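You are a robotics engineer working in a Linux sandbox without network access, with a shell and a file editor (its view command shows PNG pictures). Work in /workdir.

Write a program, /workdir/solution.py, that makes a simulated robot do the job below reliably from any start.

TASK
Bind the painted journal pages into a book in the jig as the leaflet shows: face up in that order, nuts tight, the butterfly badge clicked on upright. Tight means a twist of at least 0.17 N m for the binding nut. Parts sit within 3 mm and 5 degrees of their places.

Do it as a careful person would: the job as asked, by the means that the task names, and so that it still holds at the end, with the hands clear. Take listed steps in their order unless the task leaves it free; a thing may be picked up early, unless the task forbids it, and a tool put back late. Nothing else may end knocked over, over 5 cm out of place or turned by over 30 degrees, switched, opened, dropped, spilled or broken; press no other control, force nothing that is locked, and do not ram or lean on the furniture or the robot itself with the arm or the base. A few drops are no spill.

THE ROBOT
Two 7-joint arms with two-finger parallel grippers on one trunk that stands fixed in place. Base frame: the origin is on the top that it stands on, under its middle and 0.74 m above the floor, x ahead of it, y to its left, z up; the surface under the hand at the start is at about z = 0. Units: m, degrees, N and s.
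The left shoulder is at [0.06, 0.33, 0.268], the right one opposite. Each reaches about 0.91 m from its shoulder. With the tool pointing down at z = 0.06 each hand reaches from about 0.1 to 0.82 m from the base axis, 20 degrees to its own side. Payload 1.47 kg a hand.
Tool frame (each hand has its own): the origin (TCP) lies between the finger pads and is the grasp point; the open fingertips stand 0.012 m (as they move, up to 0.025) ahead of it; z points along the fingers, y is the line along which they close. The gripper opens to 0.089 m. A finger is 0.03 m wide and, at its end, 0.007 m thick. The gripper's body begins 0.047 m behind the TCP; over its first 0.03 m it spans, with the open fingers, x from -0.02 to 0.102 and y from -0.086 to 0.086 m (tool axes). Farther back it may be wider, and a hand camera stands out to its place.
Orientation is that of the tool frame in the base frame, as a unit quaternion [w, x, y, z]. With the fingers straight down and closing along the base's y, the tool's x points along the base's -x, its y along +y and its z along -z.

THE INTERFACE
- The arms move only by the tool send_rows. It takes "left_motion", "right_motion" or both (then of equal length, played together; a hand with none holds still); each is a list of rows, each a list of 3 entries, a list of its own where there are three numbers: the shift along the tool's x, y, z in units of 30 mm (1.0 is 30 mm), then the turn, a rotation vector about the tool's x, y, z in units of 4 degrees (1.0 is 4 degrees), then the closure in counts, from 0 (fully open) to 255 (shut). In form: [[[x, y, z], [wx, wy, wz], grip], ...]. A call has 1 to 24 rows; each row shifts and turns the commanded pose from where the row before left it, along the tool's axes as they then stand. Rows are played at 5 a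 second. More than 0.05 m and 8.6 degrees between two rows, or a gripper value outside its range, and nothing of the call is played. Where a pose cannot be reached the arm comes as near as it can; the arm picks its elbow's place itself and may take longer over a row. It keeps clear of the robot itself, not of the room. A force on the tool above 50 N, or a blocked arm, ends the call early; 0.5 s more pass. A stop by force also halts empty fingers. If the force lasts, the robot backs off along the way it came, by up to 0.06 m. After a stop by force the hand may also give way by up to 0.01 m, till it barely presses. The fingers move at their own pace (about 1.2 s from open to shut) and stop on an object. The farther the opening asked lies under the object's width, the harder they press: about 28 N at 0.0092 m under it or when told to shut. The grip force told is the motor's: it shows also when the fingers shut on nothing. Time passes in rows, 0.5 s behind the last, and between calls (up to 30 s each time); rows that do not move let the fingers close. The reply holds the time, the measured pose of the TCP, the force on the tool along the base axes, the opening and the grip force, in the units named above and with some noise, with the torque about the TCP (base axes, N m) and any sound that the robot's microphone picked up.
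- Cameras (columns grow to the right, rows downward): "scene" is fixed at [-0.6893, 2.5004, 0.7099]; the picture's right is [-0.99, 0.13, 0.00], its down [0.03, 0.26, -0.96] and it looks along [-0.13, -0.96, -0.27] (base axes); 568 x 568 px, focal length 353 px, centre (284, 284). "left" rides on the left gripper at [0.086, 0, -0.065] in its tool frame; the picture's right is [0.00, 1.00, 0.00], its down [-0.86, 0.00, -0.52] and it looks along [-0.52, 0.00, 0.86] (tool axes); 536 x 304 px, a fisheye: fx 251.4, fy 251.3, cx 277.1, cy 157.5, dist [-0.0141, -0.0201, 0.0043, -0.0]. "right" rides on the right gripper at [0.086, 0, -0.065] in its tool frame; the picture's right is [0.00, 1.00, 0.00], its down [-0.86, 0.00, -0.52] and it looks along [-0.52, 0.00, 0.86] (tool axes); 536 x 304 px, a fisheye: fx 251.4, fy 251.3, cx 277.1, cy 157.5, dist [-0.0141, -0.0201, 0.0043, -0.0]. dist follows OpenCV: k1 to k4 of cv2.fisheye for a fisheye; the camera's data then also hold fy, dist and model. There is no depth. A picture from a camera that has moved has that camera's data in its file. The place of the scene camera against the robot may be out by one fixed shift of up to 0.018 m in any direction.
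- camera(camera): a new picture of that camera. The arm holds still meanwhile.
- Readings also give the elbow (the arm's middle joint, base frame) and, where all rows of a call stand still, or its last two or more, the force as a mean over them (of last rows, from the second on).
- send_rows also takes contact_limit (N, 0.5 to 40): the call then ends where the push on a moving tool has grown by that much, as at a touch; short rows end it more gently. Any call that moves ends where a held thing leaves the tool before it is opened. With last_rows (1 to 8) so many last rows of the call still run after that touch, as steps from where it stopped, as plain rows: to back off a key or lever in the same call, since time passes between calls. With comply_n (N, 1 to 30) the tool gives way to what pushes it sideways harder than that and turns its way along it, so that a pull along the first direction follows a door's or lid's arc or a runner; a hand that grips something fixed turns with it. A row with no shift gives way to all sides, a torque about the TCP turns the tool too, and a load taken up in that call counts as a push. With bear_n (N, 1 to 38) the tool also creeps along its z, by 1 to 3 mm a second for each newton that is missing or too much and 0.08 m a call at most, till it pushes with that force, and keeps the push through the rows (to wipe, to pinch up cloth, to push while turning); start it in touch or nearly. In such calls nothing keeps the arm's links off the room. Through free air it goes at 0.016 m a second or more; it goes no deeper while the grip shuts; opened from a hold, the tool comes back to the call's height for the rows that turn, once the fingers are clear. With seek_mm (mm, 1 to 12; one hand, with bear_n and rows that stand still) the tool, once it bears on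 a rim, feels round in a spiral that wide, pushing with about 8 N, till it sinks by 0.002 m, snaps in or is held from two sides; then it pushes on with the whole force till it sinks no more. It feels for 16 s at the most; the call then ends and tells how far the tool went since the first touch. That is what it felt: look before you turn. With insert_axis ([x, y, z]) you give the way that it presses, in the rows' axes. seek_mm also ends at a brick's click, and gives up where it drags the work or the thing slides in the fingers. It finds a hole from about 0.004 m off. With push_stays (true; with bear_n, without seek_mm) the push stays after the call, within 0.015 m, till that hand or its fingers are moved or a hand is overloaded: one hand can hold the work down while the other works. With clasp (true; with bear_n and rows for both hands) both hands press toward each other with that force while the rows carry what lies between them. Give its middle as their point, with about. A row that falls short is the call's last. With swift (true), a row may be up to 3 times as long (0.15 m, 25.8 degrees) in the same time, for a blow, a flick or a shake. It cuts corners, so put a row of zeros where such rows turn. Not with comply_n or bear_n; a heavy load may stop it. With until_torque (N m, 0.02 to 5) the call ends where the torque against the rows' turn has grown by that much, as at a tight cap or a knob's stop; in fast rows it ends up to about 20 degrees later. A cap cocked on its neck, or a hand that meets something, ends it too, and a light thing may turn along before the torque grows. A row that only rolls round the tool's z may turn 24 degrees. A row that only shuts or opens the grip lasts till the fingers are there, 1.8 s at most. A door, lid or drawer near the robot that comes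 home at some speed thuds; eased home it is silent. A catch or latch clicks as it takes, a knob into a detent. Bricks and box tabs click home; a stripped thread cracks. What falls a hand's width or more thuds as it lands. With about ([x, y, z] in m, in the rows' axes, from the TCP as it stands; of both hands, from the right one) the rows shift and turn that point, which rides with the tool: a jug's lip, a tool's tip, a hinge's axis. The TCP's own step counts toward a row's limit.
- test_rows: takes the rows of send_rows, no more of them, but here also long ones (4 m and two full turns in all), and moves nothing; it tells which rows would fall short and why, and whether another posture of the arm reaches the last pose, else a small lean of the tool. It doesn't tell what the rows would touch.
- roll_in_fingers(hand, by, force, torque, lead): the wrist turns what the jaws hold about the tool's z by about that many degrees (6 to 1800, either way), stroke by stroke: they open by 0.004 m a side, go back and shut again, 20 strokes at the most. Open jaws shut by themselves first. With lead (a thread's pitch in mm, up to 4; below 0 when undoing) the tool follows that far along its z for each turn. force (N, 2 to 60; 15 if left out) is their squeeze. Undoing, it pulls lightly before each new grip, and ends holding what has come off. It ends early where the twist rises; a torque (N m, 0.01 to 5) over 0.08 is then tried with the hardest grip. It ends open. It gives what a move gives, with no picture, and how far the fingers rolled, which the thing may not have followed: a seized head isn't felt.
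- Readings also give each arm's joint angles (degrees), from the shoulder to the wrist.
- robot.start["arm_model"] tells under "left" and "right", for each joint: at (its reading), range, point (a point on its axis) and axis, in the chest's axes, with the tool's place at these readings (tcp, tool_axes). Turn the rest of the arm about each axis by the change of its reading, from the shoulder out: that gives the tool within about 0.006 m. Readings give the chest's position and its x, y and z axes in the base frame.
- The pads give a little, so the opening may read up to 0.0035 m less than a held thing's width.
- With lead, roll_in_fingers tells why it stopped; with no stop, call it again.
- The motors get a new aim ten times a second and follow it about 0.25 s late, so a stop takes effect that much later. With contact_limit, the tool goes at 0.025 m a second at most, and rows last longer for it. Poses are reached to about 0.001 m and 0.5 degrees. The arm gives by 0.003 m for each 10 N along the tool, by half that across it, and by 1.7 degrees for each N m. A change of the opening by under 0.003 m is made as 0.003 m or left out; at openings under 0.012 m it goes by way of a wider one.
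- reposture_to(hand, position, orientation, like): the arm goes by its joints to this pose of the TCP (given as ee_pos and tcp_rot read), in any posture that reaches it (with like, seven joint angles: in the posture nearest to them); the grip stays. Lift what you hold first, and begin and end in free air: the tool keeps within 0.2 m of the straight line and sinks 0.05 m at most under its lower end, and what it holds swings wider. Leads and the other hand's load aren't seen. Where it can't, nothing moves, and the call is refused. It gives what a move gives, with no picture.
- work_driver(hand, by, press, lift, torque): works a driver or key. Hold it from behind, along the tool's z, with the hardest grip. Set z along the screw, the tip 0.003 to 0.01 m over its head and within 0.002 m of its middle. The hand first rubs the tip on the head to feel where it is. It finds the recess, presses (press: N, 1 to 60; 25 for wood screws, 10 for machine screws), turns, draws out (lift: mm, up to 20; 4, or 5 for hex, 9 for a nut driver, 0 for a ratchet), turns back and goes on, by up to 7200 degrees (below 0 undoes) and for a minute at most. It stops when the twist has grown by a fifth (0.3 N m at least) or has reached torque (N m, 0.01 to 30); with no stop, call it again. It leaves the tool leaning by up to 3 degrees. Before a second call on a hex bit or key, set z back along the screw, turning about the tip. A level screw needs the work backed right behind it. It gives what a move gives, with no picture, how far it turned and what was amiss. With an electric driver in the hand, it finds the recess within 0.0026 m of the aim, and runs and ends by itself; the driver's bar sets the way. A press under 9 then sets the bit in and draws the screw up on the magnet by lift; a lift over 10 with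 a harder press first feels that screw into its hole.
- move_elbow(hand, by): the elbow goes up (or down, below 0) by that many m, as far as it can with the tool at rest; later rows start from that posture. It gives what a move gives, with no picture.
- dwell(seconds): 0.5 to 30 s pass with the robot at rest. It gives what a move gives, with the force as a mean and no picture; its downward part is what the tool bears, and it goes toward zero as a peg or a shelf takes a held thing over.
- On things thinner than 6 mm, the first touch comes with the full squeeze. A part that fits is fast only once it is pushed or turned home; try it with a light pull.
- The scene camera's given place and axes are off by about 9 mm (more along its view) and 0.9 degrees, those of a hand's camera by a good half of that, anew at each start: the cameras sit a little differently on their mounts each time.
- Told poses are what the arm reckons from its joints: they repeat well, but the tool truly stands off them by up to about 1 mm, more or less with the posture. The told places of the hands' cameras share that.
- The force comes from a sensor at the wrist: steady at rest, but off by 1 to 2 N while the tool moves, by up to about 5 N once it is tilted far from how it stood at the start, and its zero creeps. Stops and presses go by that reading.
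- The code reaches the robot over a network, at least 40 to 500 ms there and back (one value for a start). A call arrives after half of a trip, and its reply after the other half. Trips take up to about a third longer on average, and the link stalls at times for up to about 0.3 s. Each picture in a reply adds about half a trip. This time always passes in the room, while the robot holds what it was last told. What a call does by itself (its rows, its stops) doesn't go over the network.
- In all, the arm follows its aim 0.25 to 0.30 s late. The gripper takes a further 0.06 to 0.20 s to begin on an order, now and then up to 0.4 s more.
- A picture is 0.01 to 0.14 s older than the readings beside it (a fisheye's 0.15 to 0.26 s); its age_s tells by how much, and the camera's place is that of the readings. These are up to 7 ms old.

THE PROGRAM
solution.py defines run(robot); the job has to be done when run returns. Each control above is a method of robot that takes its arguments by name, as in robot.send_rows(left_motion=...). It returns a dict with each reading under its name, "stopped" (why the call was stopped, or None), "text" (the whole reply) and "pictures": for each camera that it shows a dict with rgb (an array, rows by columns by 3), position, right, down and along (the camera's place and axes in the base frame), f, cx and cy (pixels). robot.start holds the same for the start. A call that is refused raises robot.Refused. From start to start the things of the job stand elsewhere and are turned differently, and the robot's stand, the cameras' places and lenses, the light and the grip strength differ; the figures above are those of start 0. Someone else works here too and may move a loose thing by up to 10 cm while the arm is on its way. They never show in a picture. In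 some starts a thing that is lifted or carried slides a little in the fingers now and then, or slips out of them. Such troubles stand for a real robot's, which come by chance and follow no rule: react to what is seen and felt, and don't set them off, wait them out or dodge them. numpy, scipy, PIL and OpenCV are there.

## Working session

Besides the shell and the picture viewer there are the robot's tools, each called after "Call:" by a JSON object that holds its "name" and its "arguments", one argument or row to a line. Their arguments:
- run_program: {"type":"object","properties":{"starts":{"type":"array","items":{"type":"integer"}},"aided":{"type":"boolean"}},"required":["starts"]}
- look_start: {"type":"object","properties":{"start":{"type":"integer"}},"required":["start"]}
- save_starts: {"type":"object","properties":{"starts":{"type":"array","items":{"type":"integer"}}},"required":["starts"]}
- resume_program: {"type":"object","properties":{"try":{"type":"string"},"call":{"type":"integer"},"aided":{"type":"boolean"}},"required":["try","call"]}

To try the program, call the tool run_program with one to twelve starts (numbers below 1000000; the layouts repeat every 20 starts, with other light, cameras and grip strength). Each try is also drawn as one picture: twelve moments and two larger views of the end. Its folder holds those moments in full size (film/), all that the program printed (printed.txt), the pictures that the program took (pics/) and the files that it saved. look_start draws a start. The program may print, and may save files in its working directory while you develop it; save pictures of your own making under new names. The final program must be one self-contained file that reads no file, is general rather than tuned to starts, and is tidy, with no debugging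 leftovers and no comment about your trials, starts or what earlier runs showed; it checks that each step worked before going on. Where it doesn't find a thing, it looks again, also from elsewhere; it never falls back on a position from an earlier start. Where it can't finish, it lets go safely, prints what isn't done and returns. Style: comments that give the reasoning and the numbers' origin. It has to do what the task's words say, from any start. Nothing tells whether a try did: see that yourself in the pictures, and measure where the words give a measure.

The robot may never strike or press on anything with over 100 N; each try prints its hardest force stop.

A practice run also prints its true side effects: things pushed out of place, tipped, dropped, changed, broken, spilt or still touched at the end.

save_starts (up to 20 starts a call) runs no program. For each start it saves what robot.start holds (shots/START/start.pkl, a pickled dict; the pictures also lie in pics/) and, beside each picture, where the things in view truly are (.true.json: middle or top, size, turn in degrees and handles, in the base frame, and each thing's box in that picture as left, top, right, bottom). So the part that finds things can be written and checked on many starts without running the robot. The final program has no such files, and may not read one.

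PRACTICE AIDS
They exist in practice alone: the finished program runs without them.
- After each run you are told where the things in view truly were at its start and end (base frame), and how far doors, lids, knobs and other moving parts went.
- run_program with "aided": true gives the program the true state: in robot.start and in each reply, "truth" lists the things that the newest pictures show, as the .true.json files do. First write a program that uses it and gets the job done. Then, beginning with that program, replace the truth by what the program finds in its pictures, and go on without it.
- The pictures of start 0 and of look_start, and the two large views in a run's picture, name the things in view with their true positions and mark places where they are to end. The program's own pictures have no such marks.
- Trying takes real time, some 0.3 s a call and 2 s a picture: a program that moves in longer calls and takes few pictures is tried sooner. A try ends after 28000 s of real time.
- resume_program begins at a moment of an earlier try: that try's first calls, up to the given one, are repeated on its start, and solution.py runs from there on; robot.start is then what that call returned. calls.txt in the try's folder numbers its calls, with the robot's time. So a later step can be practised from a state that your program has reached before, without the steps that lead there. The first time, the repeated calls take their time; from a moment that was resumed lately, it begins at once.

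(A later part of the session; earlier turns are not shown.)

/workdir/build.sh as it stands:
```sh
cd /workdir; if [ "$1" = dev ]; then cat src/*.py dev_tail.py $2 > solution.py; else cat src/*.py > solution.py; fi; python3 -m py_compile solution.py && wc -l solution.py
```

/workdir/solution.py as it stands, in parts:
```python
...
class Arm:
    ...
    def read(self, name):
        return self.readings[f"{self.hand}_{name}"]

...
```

Call:
{"name": "run_program", "arguments": {
  "starts": [252,253,254,255,256,257,258,259,264,266,268,270],
  "aided": true
}}

```text
start 252: the program ran to its end; ended at 1079 s after 573 calls; force stops 0; side effects: none; picture: runs/045_start252/film.png
truly, at the start (base frame, m): red painted page middle [0.253, -0.355, 0.03], turned -86.0 degrees; yellow butterfly page middle [0.409, 0.315, 0.03], turned -93.0 degrees; teal painted page middle [0.253, 0.315, 0.03], turned -88.0 degrees; white intention page middle [0.409, 0.16, 0.03], turned -95.0 degrees; front cover middle [0.409, -0.355, 0.033], turned -87.0 degrees; spine strip middle [0.266, -0.19, 0.022], turned -90.0 degrees; binding nut middle [0.215, 0.154, 0.015], turned -41.0 degrees; binding nut middle [0.105, 0.234, 0.006], turned 154.0 degrees; butterfly badge middle [0.436, -0.169, 0.015], turned 162.0 degrees; back cover middle [0.286, -0.02, 0.044], turned -90.0 degrees; binding leaflet middle [0.598, -0.02, 0.133], turned -90.0 degrees; binding board middle [0.331, -0.02, 0.018], turned -90.0 degrees
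truly, at the end (base frame, m): red painted page middle [0.287, -0.019, 0.033], turned -90.0 degrees; yellow butterfly page middle [0.287, -0.019, 0.036], turned -90.0 degrees; front cover middle [0.286, -0.019, 0.045], turned -90.0 degrees; spine strip middle [0.287, 0.034, 0.047], turned -90.0 degrees; binding nut middle [0.323, 0.033, 0.055], turned -56.0 degrees; binding nut middle [0.251, 0.033, 0.055], turned 134.0 degrees; butterfly badge middle [0.301, -0.029, 0.05], turned -90.0 degrees; yellow brush cloth middle [0.311, 0.527, 0.021], its own corners [[0.232, 0.443, 0.004], [0.315, 0.508, 0.001], [0.359, 0.613, 0.001], [0.201, 0.515, 0.001]], 23% lying open; small blue canvas middle [0.591, -0.53, 0.009], turned -86.0 degrees; small green canvas middle [0.591, 0.47, 0.009], turned -176.0 degrees

start 253: the program ran to its end; ended at 1007 s after 536 calls; force stops 0; side effects: none; picture: runs/045_start253/film.png
truly, at the start (base frame, m): red painted page middle [0.253, -0.405, 0.03], turned -86.0 degrees; yellow butterfly page middle [0.409, 0.265, 0.03], turned -93.0 degrees; teal painted page middle [0.253, 0.265, 0.03], turned -88.0 degrees; white intention page middle [0.409, 0.11, 0.03], turned -95.0 degrees; front cover middle [0.409, -0.405, 0.033], turned -87.0 degrees; spine strip middle [0.266, -0.24, 0.022], turned -90.0 degrees; binding nut middle [0.212, 0.149, 0.015], turned -73.0 degrees; binding nut middle [0.282, 0.156, 0.015], turned -111.0 degrees; butterfly badge middle [0.44, -0.017, 0.015], turned 101.0 degrees; binding leaflet middle [0.598, -0.07, 0.133], turned -90.0 degrees; binding board middle [0.331, -0.07, 0.018], turned -90.0 degrees; back cover middle [0.286, -0.07, 0.044], turned -90.0 degrees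; small green canvas middle [0.591, 0.42, 0.009], turned -176.0 degrees
truly, at the end (base frame, m): front cover middle [0.287, -0.069, 0.045], turned -90.0 degrees; spine strip middle [0.286, -0.017, 0.047], turned -90.0 degrees; binding nut middle [0.323, -0.017, 0.055], turned -86.0 degrees; binding nut middle [0.251, -0.017, 0.055], turned -131.0 degrees; butterfly badge middle [0.302, -0.079, 0.05], turned -90.0 degrees; yellow brush cloth middle [0.311, 0.477, 0.021], its own corners [[0.232, 0.393, 0.004], [0.315, 0.458, 0.001], [0.359, 0.563, 0.001], [0.201, 0.465, 0.001]], 23% lying open; small blue canvas middle [0.591, -0.58, 0.009], turned -86.0 degrees

start 254: the program ran to its end; ended at 1281 s after 681 calls; force stops 0; side effects: none; picture: runs/045_start254/film.png
truly, at the start (base frame, m): red painted page middle [0.203, -0.405, 0.03], turned -86.0 degrees; yellow butterfly page middle [0.359, 0.265, 0.03], turned -93.0 degrees; teal painted page middle [0.203, 0.265, 0.03], turned -88.0 degrees; white intention page middle [0.359, 0.11, 0.03], turned -95.0 degrees; front cover middle [0.359, -0.405, 0.033], turned -87.0 degrees; spine strip middle [0.216, -0.24, 0.022], turned -90.0 degrees; binding nut middle [0.128, 0.015, 0.015], turned -135.0 degrees; binding nut middle [0.155, 0.185, 0.015], turned 62.0 degrees; butterfly badge middle [0.337, -0.178, 0.015], turned -92.0 degrees; back cover middle [0.236, -0.07, 0.044], turned -90.0 degrees; binding leaflet middle [0.548, -0.07, 0.133], turned -90.0 degrees; binding board middle [0.281, -0.07, 0.018], turned -90.0 degrees; small blue canvas middle [0.541, -0.58, 0.009], turned -86.0 degrees
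truly, at the end (base frame, m): red painted page middle [0.236, -0.069, 0.033], turned -90.0 degrees; yellow butterfly page middle [0.236, -0.069, 0.036], turned -90.0 degrees; teal painted page middle [0.236, -0.069, 0.038], turned -90.0 degrees; white intention page middle [0.236, -0.069, 0.041], turned -90.0 degrees; front cover middle [0.236, -0.069, 0.045], turned -90.0 degrees; spine strip middle [0.236, -0.017, 0.047], turned -90.0 degrees; binding nut middle [0.272, -0.017, 0.055], turned -149.0 degrees; binding nut middle [0.2, -0.017, 0.055], turned 48.0 degrees; butterfly badge middle [0.251, -0.079, 0.05], turned -91.0 degrees; yellow brush cloth middle [0.261, 0.477, 0.021], its own corners [[0.182, 0.393, 0.004], [0.266, 0.458, 0.001], [0.309, 0.563, 0.001], [0.151, 0.465, 0.001]], 23% lying open; small blue canvas middle [0.541, -0.58, 0.009], turned -86.0 degrees; small green canvas middle [0.541, 0.42, 0.009], turned -176.0 degrees
[640]   the nut no longer shows where it was
[676]   the right hand does not hold the nut

start 255: the program ran to its end; ended at 1098 s after 573 calls; force stops 0; side effects: none; picture: runs/045_start255/film.png
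truly, at the start (base frame, m): red painted page middle [0.253, -0.255, 0.03], turned -86.0 degrees; yellow butterfly page middle [0.409, 0.415, 0.03], turned -93.0 degrees; teal painted page middle [0.253, 0.415, 0.03], turned -88.0 degrees; white intention page middle [0.409, 0.26, 0.03], turned -95.0 degrees; front cover middle [0.409, -0.255, 0.033], turned -87.0 degrees; spine strip middle [0.266, -0.09, 0.022], turned -90.0 degrees; binding nut middle [0.204, 0.301, 0.015], turned -176.0 degrees; binding nut middle [0.132, -0.017, 0.006], turned -177.0 degrees; butterfly badge middle [0.399, 0.148, 0.015], turned -142.0 degrees; back cover middle [0.286, 0.08, 0.044], turned -90.0 degrees; binding leaflet middle [0.6, 0.085, 0.133], turned -89.0 degrees; binding board middle [0.331, 0.08, 0.018], turned -90.0 degrees
truly, at the end (base frame, m): red painted page middle [0.287, 0.081, 0.033], turned -90.0 degrees; yellow butterfly page middle [0.287, 0.081, 0.036], turned -90.0 degrees; teal painted page middle [0.287, 0.081, 0.038], turned -90.0 degrees; front cover middle [0.286, 0.081, 0.045], turned -90.0 degrees; spine strip middle [0.286, 0.134, 0.047], turned -90.0 degrees; binding nut middle [0.25, 0.133, 0.055], turned 166.0 degrees; binding nut middle [0.322, 0.133, 0.055], turned 169.0 degrees; butterfly badge middle [0.301, 0.071, 0.05], turned -90.0 degrees; yellow brush cloth middle [0.311, 0.627, 0.021], its own corners [[0.232, 0.543, 0.004], [0.315, 0.608, 0.001], [0.359, 0.713, 0.001], [0.201, 0.615, 0.001]], 23% lying open; small green canvas middle [0.591, 0.57, 0.009], turned -176.0 degrees

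start 256: the program ran to its end; ended at 1134 s after 545 calls; force stops 0; side effects: none; picture: runs/045_start256/film.png
truly, at the start (base frame, m): red painted page middle [0.253, -0.355, 0.03], turned -86.0 degrees; yellow butterfly page middle [0.409, 0.315, 0.03], turned -93.0 degrees; teal painted page middle [0.253, 0.315, 0.03], turned -88.0 degrees; white intention page middle [0.409, 0.16, 0.03], turned -95.0 degrees; front cover middle [0.409, -0.355, 0.033], turned -87.0 degrees; spine strip middle [0.266, -0.19, 0.022], turned -90.0 degrees; binding nut middle [0.183, -0.043, 0.015], turned 58.0 degrees; binding nut middle [0.165, 0.352, 0.01], turned -69.0 degrees; butterfly badge middle [0.43, -0.015, 0.015], turned 98.0 degrees; binding leaflet middle [0.598, -0.02, 0.133], turned -90.0 degrees; binding board middle [0.331, -0.02, 0.018], turned -90.0 degrees; back cover middle [0.286, -0.02, 0.044], turned -90.0 degrees
truly, at the end (base frame, m): front cover middle [0.287, -0.019, 0.045], turned -90.0 degrees; spine strip middle [0.286, 0.033, 0.047], turned -89.0 degrees; binding nut middle [0.323, 0.033, 0.055], turned 44.0 degrees; binding nut middle [0.251, 0.033, 0.055], turned -84.0 degrees; butterfly badge middle [0.302, -0.029, 0.05], turned -90.0 degrees; yellow brush cloth middle [0.311, 0.527, 0.021], its own corners [[0.232, 0.443, 0.004], [0.315, 0.508, 0.001], [0.359, 0.613, 0.001], [0.201, 0.515, 0.001]], 23% lying open; small blue canvas middle [0.591, -0.53, 0.009], turned -86.0 degrees; small green canvas middle [0.591, 0.47, 0.009], turned -176.0 degrees

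start 257: the program ran to its end; ended at 1095 s after 549 calls; force stops 0; side effects: none; picture: runs/045_start257/film.png
truly, at the start (base frame, m): red painted page middle [0.253, -0.305, 0.03], turned -86.0 degrees; yellow butterfly page middle [0.409, 0.365, 0.03], turned -93.0 degrees; teal painted page middle [0.253, 0.365, 0.03], turned -88.0 degrees; white intention page middle [0.409, 0.21, 0.03], turned -95.0 degrees; front cover middle [0.409, -0.305, 0.033], turned -87.0 degrees; spine strip middle [0.266, -0.14, 0.022], turned -90.0 degrees; binding nut middle [0.184, 0.098, 0.015], turned 64.0 degrees; binding nut middle [0.289, 0.181, 0.015], turned -15.0 degrees; butterfly badge middle [0.413, 0.011, 0.015], turned 55.0 degrees; back cover middle [0.286, 0.03, 0.044], turned -90.0 degrees; binding board middle [0.331, 0.03, 0.018], turned -90.0 degrees; binding leaflet middle [0.598, 0.03, 0.133], turned -90.0 degrees; small blue canvas middle [0.591, -0.48, 0.009], turned -86.0 degrees
truly, at the end (base frame, m): teal painted page middle [0.287, 0.031, 0.038], turned -90.0 degrees; front cover middle [0.286, 0.031, 0.045], turned -90.0 degrees; spine strip middle [0.287, 0.084, 0.047], turned -90.0 degrees; binding nut middle [0.323, 0.083, 0.055], turned 48.0 degrees; binding nut middle [0.251, 0.083, 0.055], turned -34.0 degrees; butterfly badge middle [0.301, 0.021, 0.05], turned -89.0 degrees; yellow brush cloth middle [0.311, 0.577, 0.021], its own corners [[0.232, 0.493, 0.004], [0.315, 0.558, 0.001], [0.359, 0.663, 0.001], [0.201, 0.565, 0.001]], 23% lying open; small green canvas middle [0.591, 0.52, 0.009], turned -176.0 degrees; small blue canvas middle [0.591, -0.48, 0.009], turned -86.0 degrees

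start 258: the program ran to its end; ended at 1077 s after 587 calls; force stops 0; side effects: none; picture: runs/045_start258/film.png
truly, at the start (base frame, m): red painted page middle [0.203, -0.405, 0.03], turned -86.0 degrees; yellow butterfly page middle [0.359, 0.265, 0.03], turned -93.0 degrees; teal painted page middle [0.203, 0.265, 0.03], turned -88.0 degrees; white intention page middle [0.359, 0.11, 0.03], turned -95.0 degrees; front cover middle [0.359, -0.405, 0.033], turned -87.0 degrees; spine strip middle [0.216, -0.24, 0.022], turned -90.0 degrees; binding nut middle [0.118, -0.01, 0.011], turned -101.0 degrees; binding nut middle [0.176, -0.167, 0.015], turned 167.0 degrees; butterfly badge middle [0.407, -0.212, 0.015], turned -9.0 degrees; binding leaflet middle [0.548, -0.07, 0.133], turned -90.0 degrees; binding board middle [0.281, -0.07, 0.018], turned -90.0 degrees; back cover middle [0.236, -0.07, 0.044], turned -90.0 degrees; small blue canvas middle [0.541, -0.58, 0.009], turned -86.0 degrees
truly, at the end (base frame, m): front cover middle [0.236, -0.07, 0.045], turned -90.0 degrees; spine strip middle [0.237, -0.018, 0.047], turned -90.0 degrees; binding nut middle [0.201, -0.017, 0.055], turned -122.0 degrees; binding nut middle [0.273, -0.017, 0.055], turned 151.0 degrees; butterfly badge middle [0.251, -0.08, 0.05], turned -91.0 degrees; yellow brush cloth middle [0.261, 0.477, 0.021], its own corners [[0.182, 0.393, 0.004], [0.266, 0.458, 0.001], [0.309, 0.563, 0.001], [0.151, 0.465, 0.001]], 23% lying open; small blue canvas middle [0.541, -0.58, 0.009], turned -86.0 degrees; small green canvas middle [0.541, 0.42, 0.009], turned -176.0 degrees

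start 259: the program ran to its end; ended at 1293 s after 585 calls; force stops 0; side effects: none; picture: runs/045_start259/film.png
truly, at the start (base frame, m): red painted page middle [0.253, -0.355, 0.03], turned -86.0 degrees; yellow butterfly page middle [0.409, 0.315, 0.03], turned -93.0 degrees; teal painted page middle [0.253, 0.315, 0.03], turned -88.0 degrees; white intention page middle [0.409, 0.16, 0.03], turned -95.0 degrees; front cover middle [0.409, -0.355, 0.033], turned -87.0 degrees; spine strip middle [0.266, -0.19, 0.022], turned -90.0 degrees; binding nut middle [0.107, 0.02, 0.006], turned -160.0 degrees; binding nut middle [0.167, 0.354, 0.011], turned -143.0 degrees; butterfly badge middle [0.462, 0.031, 0.015], turned -9.0 degrees; back cover middle [0.286, -0.02, 0.044], turned -90.0 degrees; binding board middle [0.331, -0.02, 0.018], turned -90.0 degrees; binding leaflet middle [0.598, -0.02, 0.133], turned -90.0 degrees
truly, at the end (base frame, m): red painted page middle [0.287, -0.019, 0.033], turned -90.0 degrees; front cover middle [0.286, -0.02, 0.045], turned -90.0 degrees; spine strip middle [0.287, 0.033, 0.047], turned -90.0 degrees; binding nut middle [0.323, 0.033, 0.055], turned -178.0 degrees; binding nut middle [0.251, 0.033, 0.055], turned -157.0 degrees; butterfly badge middle [0.301, -0.03, 0.05], turned -91.0 degrees; yellow brush cloth middle [0.311, 0.527, 0.021], its own corners [[0.232, 0.443, 0.004], [0.315, 0.508, 0.001], [0.359, 0.613, 0.001], [0.201, 0.515, 0.001]], 23% lying open; small blue canvas middle [0.591, -0.53, 0.009], turned -86.0 degrees; small green canvas middle [0.591, 0.47, 0.009], turned -176.0 degrees

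start 264: the program ran to its end; ended at 1095 s after 551 calls; force stops 0; side effects: none; picture: runs/045_start264/film.png
truly, at the start (base frame, m): red painted page middle [0.253, -0.355, 0.03], turned -86.0 degrees; yellow butterfly page middle [0.409, 0.315, 0.03], turned -93.0 degrees; teal painted page middle [0.253, 0.315, 0.03], turned -88.0 degrees; white intention page middle [0.409, 0.16, 0.03], turned -95.0 degrees; front cover middle [0.409, -0.355, 0.033], turned -87.0 degrees; spine strip middle [0.266, -0.19, 0.022], turned -90.0 degrees; binding nut middle [0.269, 0.133, 0.015], turned -150.0 degrees; binding nut middle [0.17, 0.29, 0.011], turned 131.0 degrees; butterfly badge middle [0.396, -0.051, 0.015], turned 42.0 degrees; back cover middle [0.286, -0.02, 0.044], turned -90.0 degrees; binding board middle [0.331, -0.02, 0.018], turned -90.0 degrees; binding leaflet middle [0.598, -0.02, 0.133], turned -90.0 degrees
truly, at the end (base frame, m): front cover middle [0.287, -0.019, 0.045], turned -90.0 degrees; spine strip middle [0.286, 0.034, 0.047], turned -90.0 degrees; binding nut middle [0.323, 0.033, 0.055], turned -174.0 degrees; binding nut middle [0.251, 0.033, 0.055], turned 114.0 degrees; butterfly badge middle [0.302, -0.029, 0.05], turned -91.0 degrees; yellow brush cloth middle [0.311, 0.527, 0.021], its own corners [[0.232, 0.443, 0.004], [0.316, 0.508, 0.001], [0.359, 0.613, 0.001], [0.201, 0.515, 0.001]], 23% lying open; small blue canvas middle [0.591, -0.53, 0.009], turned -86.0 degrees; small green canvas middle [0.591, 0.47, 0.009], turned -176.0 degrees

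start 266: the program ran to its end; ended at 1041 s after 556 calls; force stops 0; side effects: none; picture: runs/045_start266/film.png
truly, at the start (base frame, m): red painted page middle [0.253, -0.455, 0.03], turned -86.0 degrees; yellow butterfly page middle [0.409, 0.215, 0.03], turned -93.0 degrees; teal painted page middle [0.253, 0.215, 0.03], turned -88.0 degrees; white intention page middle [0.409, 0.06, 0.03], turned -95.0 degrees; front cover middle [0.409, -0.455, 0.033], turned -87.0 degrees; spine strip middle [0.266, -0.29, 0.022], turned -90.0 degrees; binding nut middle [0.134, -0.08, 0.006], turned -128.0 degrees; binding nut middle [0.165, 0.216, 0.01], turned 20.0 degrees; butterfly badge middle [0.409, -0.218, 0.015], turned -51.0 degrees; binding leaflet middle [0.602, -0.104, 0.133], turned -90.0 degrees; back cover middle [0.286, -0.12, 0.044], turned -90.0 degrees; binding board middle [0.331, -0.12, 0.018], turned -90.0 degrees; small blue canvas middle [0.591, -0.63, 0.009], turned -86.0 degrees
truly, at the end (base frame, m): red painted page middle [0.286, -0.12, 0.033], turned -90.0 degrees; yellow butterfly page middle [0.286, -0.12, 0.036], turned -90.0 degrees; teal painted page middle [0.286, -0.12, 0.038], turned -90.0 degrees; white intention page middle [0.286, -0.119, 0.041], turned -90.0 degrees; front cover middle [0.286, -0.119, 0.045], turned -90.0 degrees; spine strip middle [0.286, -0.067, 0.047], turned -90.0 degrees; binding nut middle [0.323, -0.067, 0.055], turned -144.0 degrees; binding nut middle [0.251, -0.067, 0.055], turned 0.0 degrees; butterfly badge middle [0.301, -0.129, 0.05], turned -90.0 degrees; yellow brush cloth middle [0.311, 0.427, 0.021], its own corners [[0.232, 0.343, 0.004], [0.316, 0.408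, 0.001], [0.359, 0.513, 0.001], [0.201, 0.415, 0.001]], 23% lying open; small blue canvas middle [0.591, -0.63, 0.009], turned -86.0 degrees

start 268: the program ran to its end; ended at 1256 s after 556 calls; force stops 0; side effects: none; picture: runs/045_start268/film.png
truly, at the start (base frame, m): red painted page middle [0.253, -0.355, 0.03], turned -86.0 degrees; yellow butterfly page middle [0.409, 0.315, 0.03], turned -93.0 degrees; teal painted page middle [0.253, 0.315, 0.03], turned -88.0 degrees; white intention page middle [0.409, 0.16, 0.03], turned -95.0 degrees; front cover middle [0.409, -0.355, 0.033], turned -87.0 degrees; spine strip middle [0.266, -0.19, 0.022], turned -90.0 degrees; binding nut middle [0.117, 0.008, 0.006], turned -76.0 degrees; binding nut middle [0.169, 0.286, 0.011], turned -119.0 degrees; butterfly badge middle [0.391, 0.004, 0.015], turned 179.0 degrees; binding leaflet middle [0.601, -0.048, 0.133], turned -90.0 degrees; binding board middle [0.331, -0.02, 0.018], turned -90.0 degrees; back cover middle [0.286, -0.02, 0.044], turned -90.0 degrees
truly, at the end (base frame, m): red painted page middle [0.286, -0.019, 0.033], turned -90.0 degrees; yellow butterfly page middle [0.286, -0.019, 0.036], turned -90.0 degrees; front cover middle [0.286, -0.019, 0.045], turned -90.0 degrees; spine strip middle [0.286, 0.033, 0.047], turned -90.0 degrees; binding nut middle [0.322, 0.033, 0.055], turned -91.0 degrees; binding nut middle [0.25, 0.033, 0.055], turned 133.0 degrees; butterfly badge middle [0.301, -0.029, 0.05], turned -91.0 degrees; yellow brush cloth middle [0.311, 0.527, 0.021], its own corners [[0.232, 0.443, 0.004], [0.315, 0.508, 0.001], [0.359, 0.613, 0.001], [0.201, 0.515, 0.001]], 23% lying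 open; small blue canvas middle [0.591, -0.53, 0.009], turned -86.0 degrees; small green canvas middle [0.591, 0.47, 0.009], turned -176.0 degrees

start 270: the program ran to its end; ended at 1054 s after 559 calls; force stops 0; side effects: none; picture: runs/045_start270/film.png
truly, at the start (base frame, m): red painted page middle [0.253, -0.455, 0.03], turned -86.0 degrees; yellow butterfly page middle [0.409, 0.215, 0.03], turned -93.0 degrees; teal painted page middle [0.253, 0.215, 0.03], turned -88.0 degrees; white intention page middle [0.409, 0.06, 0.03], turned -95.0 degrees; front cover middle [0.409, -0.455, 0.033], turned -87.0 degrees; spine strip middle [0.266, -0.29, 0.022], turned -90.0 degrees; binding nut middle [0.181, 0.023, 0.015], turned -132.0 degrees; binding nut middle [0.113, 0.161, 0.006], turned -113.0 degrees; butterfly badge middle [0.412, -0.248, 0.015], turned 20.0 degrees; binding leaflet middle [0.598, -0.12, 0.133], turned -90.0 degrees; binding board middle [0.331, -0.12, 0.018], turned -90.0 degrees; back cover middle [0.286, -0.12, 0.044], turned -90.0 degrees; small blue canvas middle [0.591, -0.63, 0.009], turned -86.0 degrees
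truly, at the end (base frame, m): red painted page middle [0.287, -0.119, 0.033], turned -90.0 degrees; yellow butterfly page middle [0.287, -0.119, 0.036], turned -90.0 degrees; teal painted page middle [0.287, -0.119, 0.038], turned -90.0 degrees; front cover middle [0.287, -0.119, 0.045], turned -90.0 degrees; spine strip middle [0.287, -0.067, 0.047], turned -90.0 degrees; binding nut middle [0.323, -0.067, 0.055], turned -149.0 degrees; binding nut middle [0.251, -0.067, 0.055], turned -132.0 degrees; butterfly badge middle [0.302, -0.129, 0.05], turned -90.0 degrees; yellow brush cloth middle [0.311, 0.427, 0.021], its own corners [[0.232, 0.343, 0.004], [0.316, 0.408, 0.001], [0.359, 0.513, 0.001], [0.201, 0.415, 0.001]], 23% lying open; small blue canvas middle [0.591, -0.63, 0.009], turned -86.0 degrees
```

```bash
cd /workdir && sh build.sh && wc -l solution.py && head -60 solution.py && python3 -c "import ast;ast.parse(open('solution.py').read())" && grep -n "open(\|truth\|imwrite\|pickle\|\.save(" solution.py | head -20
```

```text
2205 solution.py
2205 solution.py
"""Bind the journal in the jig: pages, front cover, spine strip, two nuts and the butterfly badge.

Both hand cameras survey the board and are calibrated on the back cover. The right hand scoops each
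sheet up by its faces and lowers it onto the posts while the left camera watches. The small parts are
taken from above. Each step is checked by sight or touch, and is begun anew if it did not work.
"""
from contextlib import suppress
from dataclasses import dataclass, field
from functools import partial
from itertools import product
from typing import NamedTuple

import cv2
import numpy as np
from scipy.sparse.csgraph import shortest_path
from scipy.spatial.transform import Rotation

# ---------------------------------------------------------------------------------------------
# The parts (m). Sizes and heights were read off the parts; every place is found in pictures.
# ---------------------------------------------------------------------------------------------
BOARD_TOP = 0.009             # the binding board lies on the table, whose top is z = 0
BOARD_HALF = np.array([0.155, 0.415])
JIG_ON_BOARD = np.array([-0.045, 0.0])
JIG_HALF, FENCE_TOP = 0.076, 0.035
REST_TOP = 0.029              # top of the jig and of the blocks that the sheets lie on
REST_HALF = 0.029             # half the side of such a block
HOLE_ALONG = 0.036            # holes and posts: either side of a sheet's middle, along the spine
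HOLE_ACROSS = 0.0525          # ... and this far from the middle toward the spine
HOLE_RADIUS = 0.0035
POST_RADIUS, POST_TOP = 0.0025, 0.060
STRIP_HALF = np.array([0.0625, 0.010])
STRIP_THICK = 0.005
STRIP_REST_TOP = 0.019        # the strip lies on two small blocks, one under each end
NUT_RADIUS, NUT_HEIGHT = 0.012, 0.011
THREAD_PITCH, THREAD_TRAVEL = 0.001, 0.006   # from where the thread takes down to the strip
BADGE_RADIUS, BADGE_HEIGHT = 0.021, 0.011
BADGE_FACE = 0.020            # radius of its light face; the wooden rim blends into the board
WOOD = np.array([1.12, 1, 0.81])   # the board's red, green and blue, where grey things look grey
STUD = np.array([0.015, -0.010])   # the badge's stud, from the front cover's middle

# Half side and thickness of the sheets, in the leaflet's order from the bottom up.
SHEETS = {"back cover": (0.0655, 0.003), "red page": (0.0625, 0.0025),
          "yellow page": (0.0625, 0.0025), "teal page": (0.0625, 0.0025),
          "white page": (0.0625, 0.0025), "front cover": (0.0655, 0.003)}
STRIP, NUT, BADGE = "spine strip", "nut", "badge"
# Width between the fingers and height of the parts that are taken from above.
SMALL_PARTS = {STRIP: (2 * STRIP_HALF[1], STRIP_THICK), NUT: (2 * NUT_RADIUS, NUT_HEIGHT),
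               BADGE: (2 * BADGE_RADIUS, BADGE_HEIGHT)}

X, Y, Z = np.eye(3)
DOWN = np.diag([-1.0, 1.0, -1.0])   # fingers down, closing along y, camera on the robot's side
FULL_OPENING = 0.089
CAMERA_ON_TOOL = np.array([0.086, 0.0, -0.065])


class Trouble(Exception):
    """A step did not work out; the text says which."""


class OutOfReach(Trouble):
1777:                self.bring_into_the_open(other)
1988:    def bring_into_the_open(self, part):
2028:            self.bring_into_the_open(part)
```

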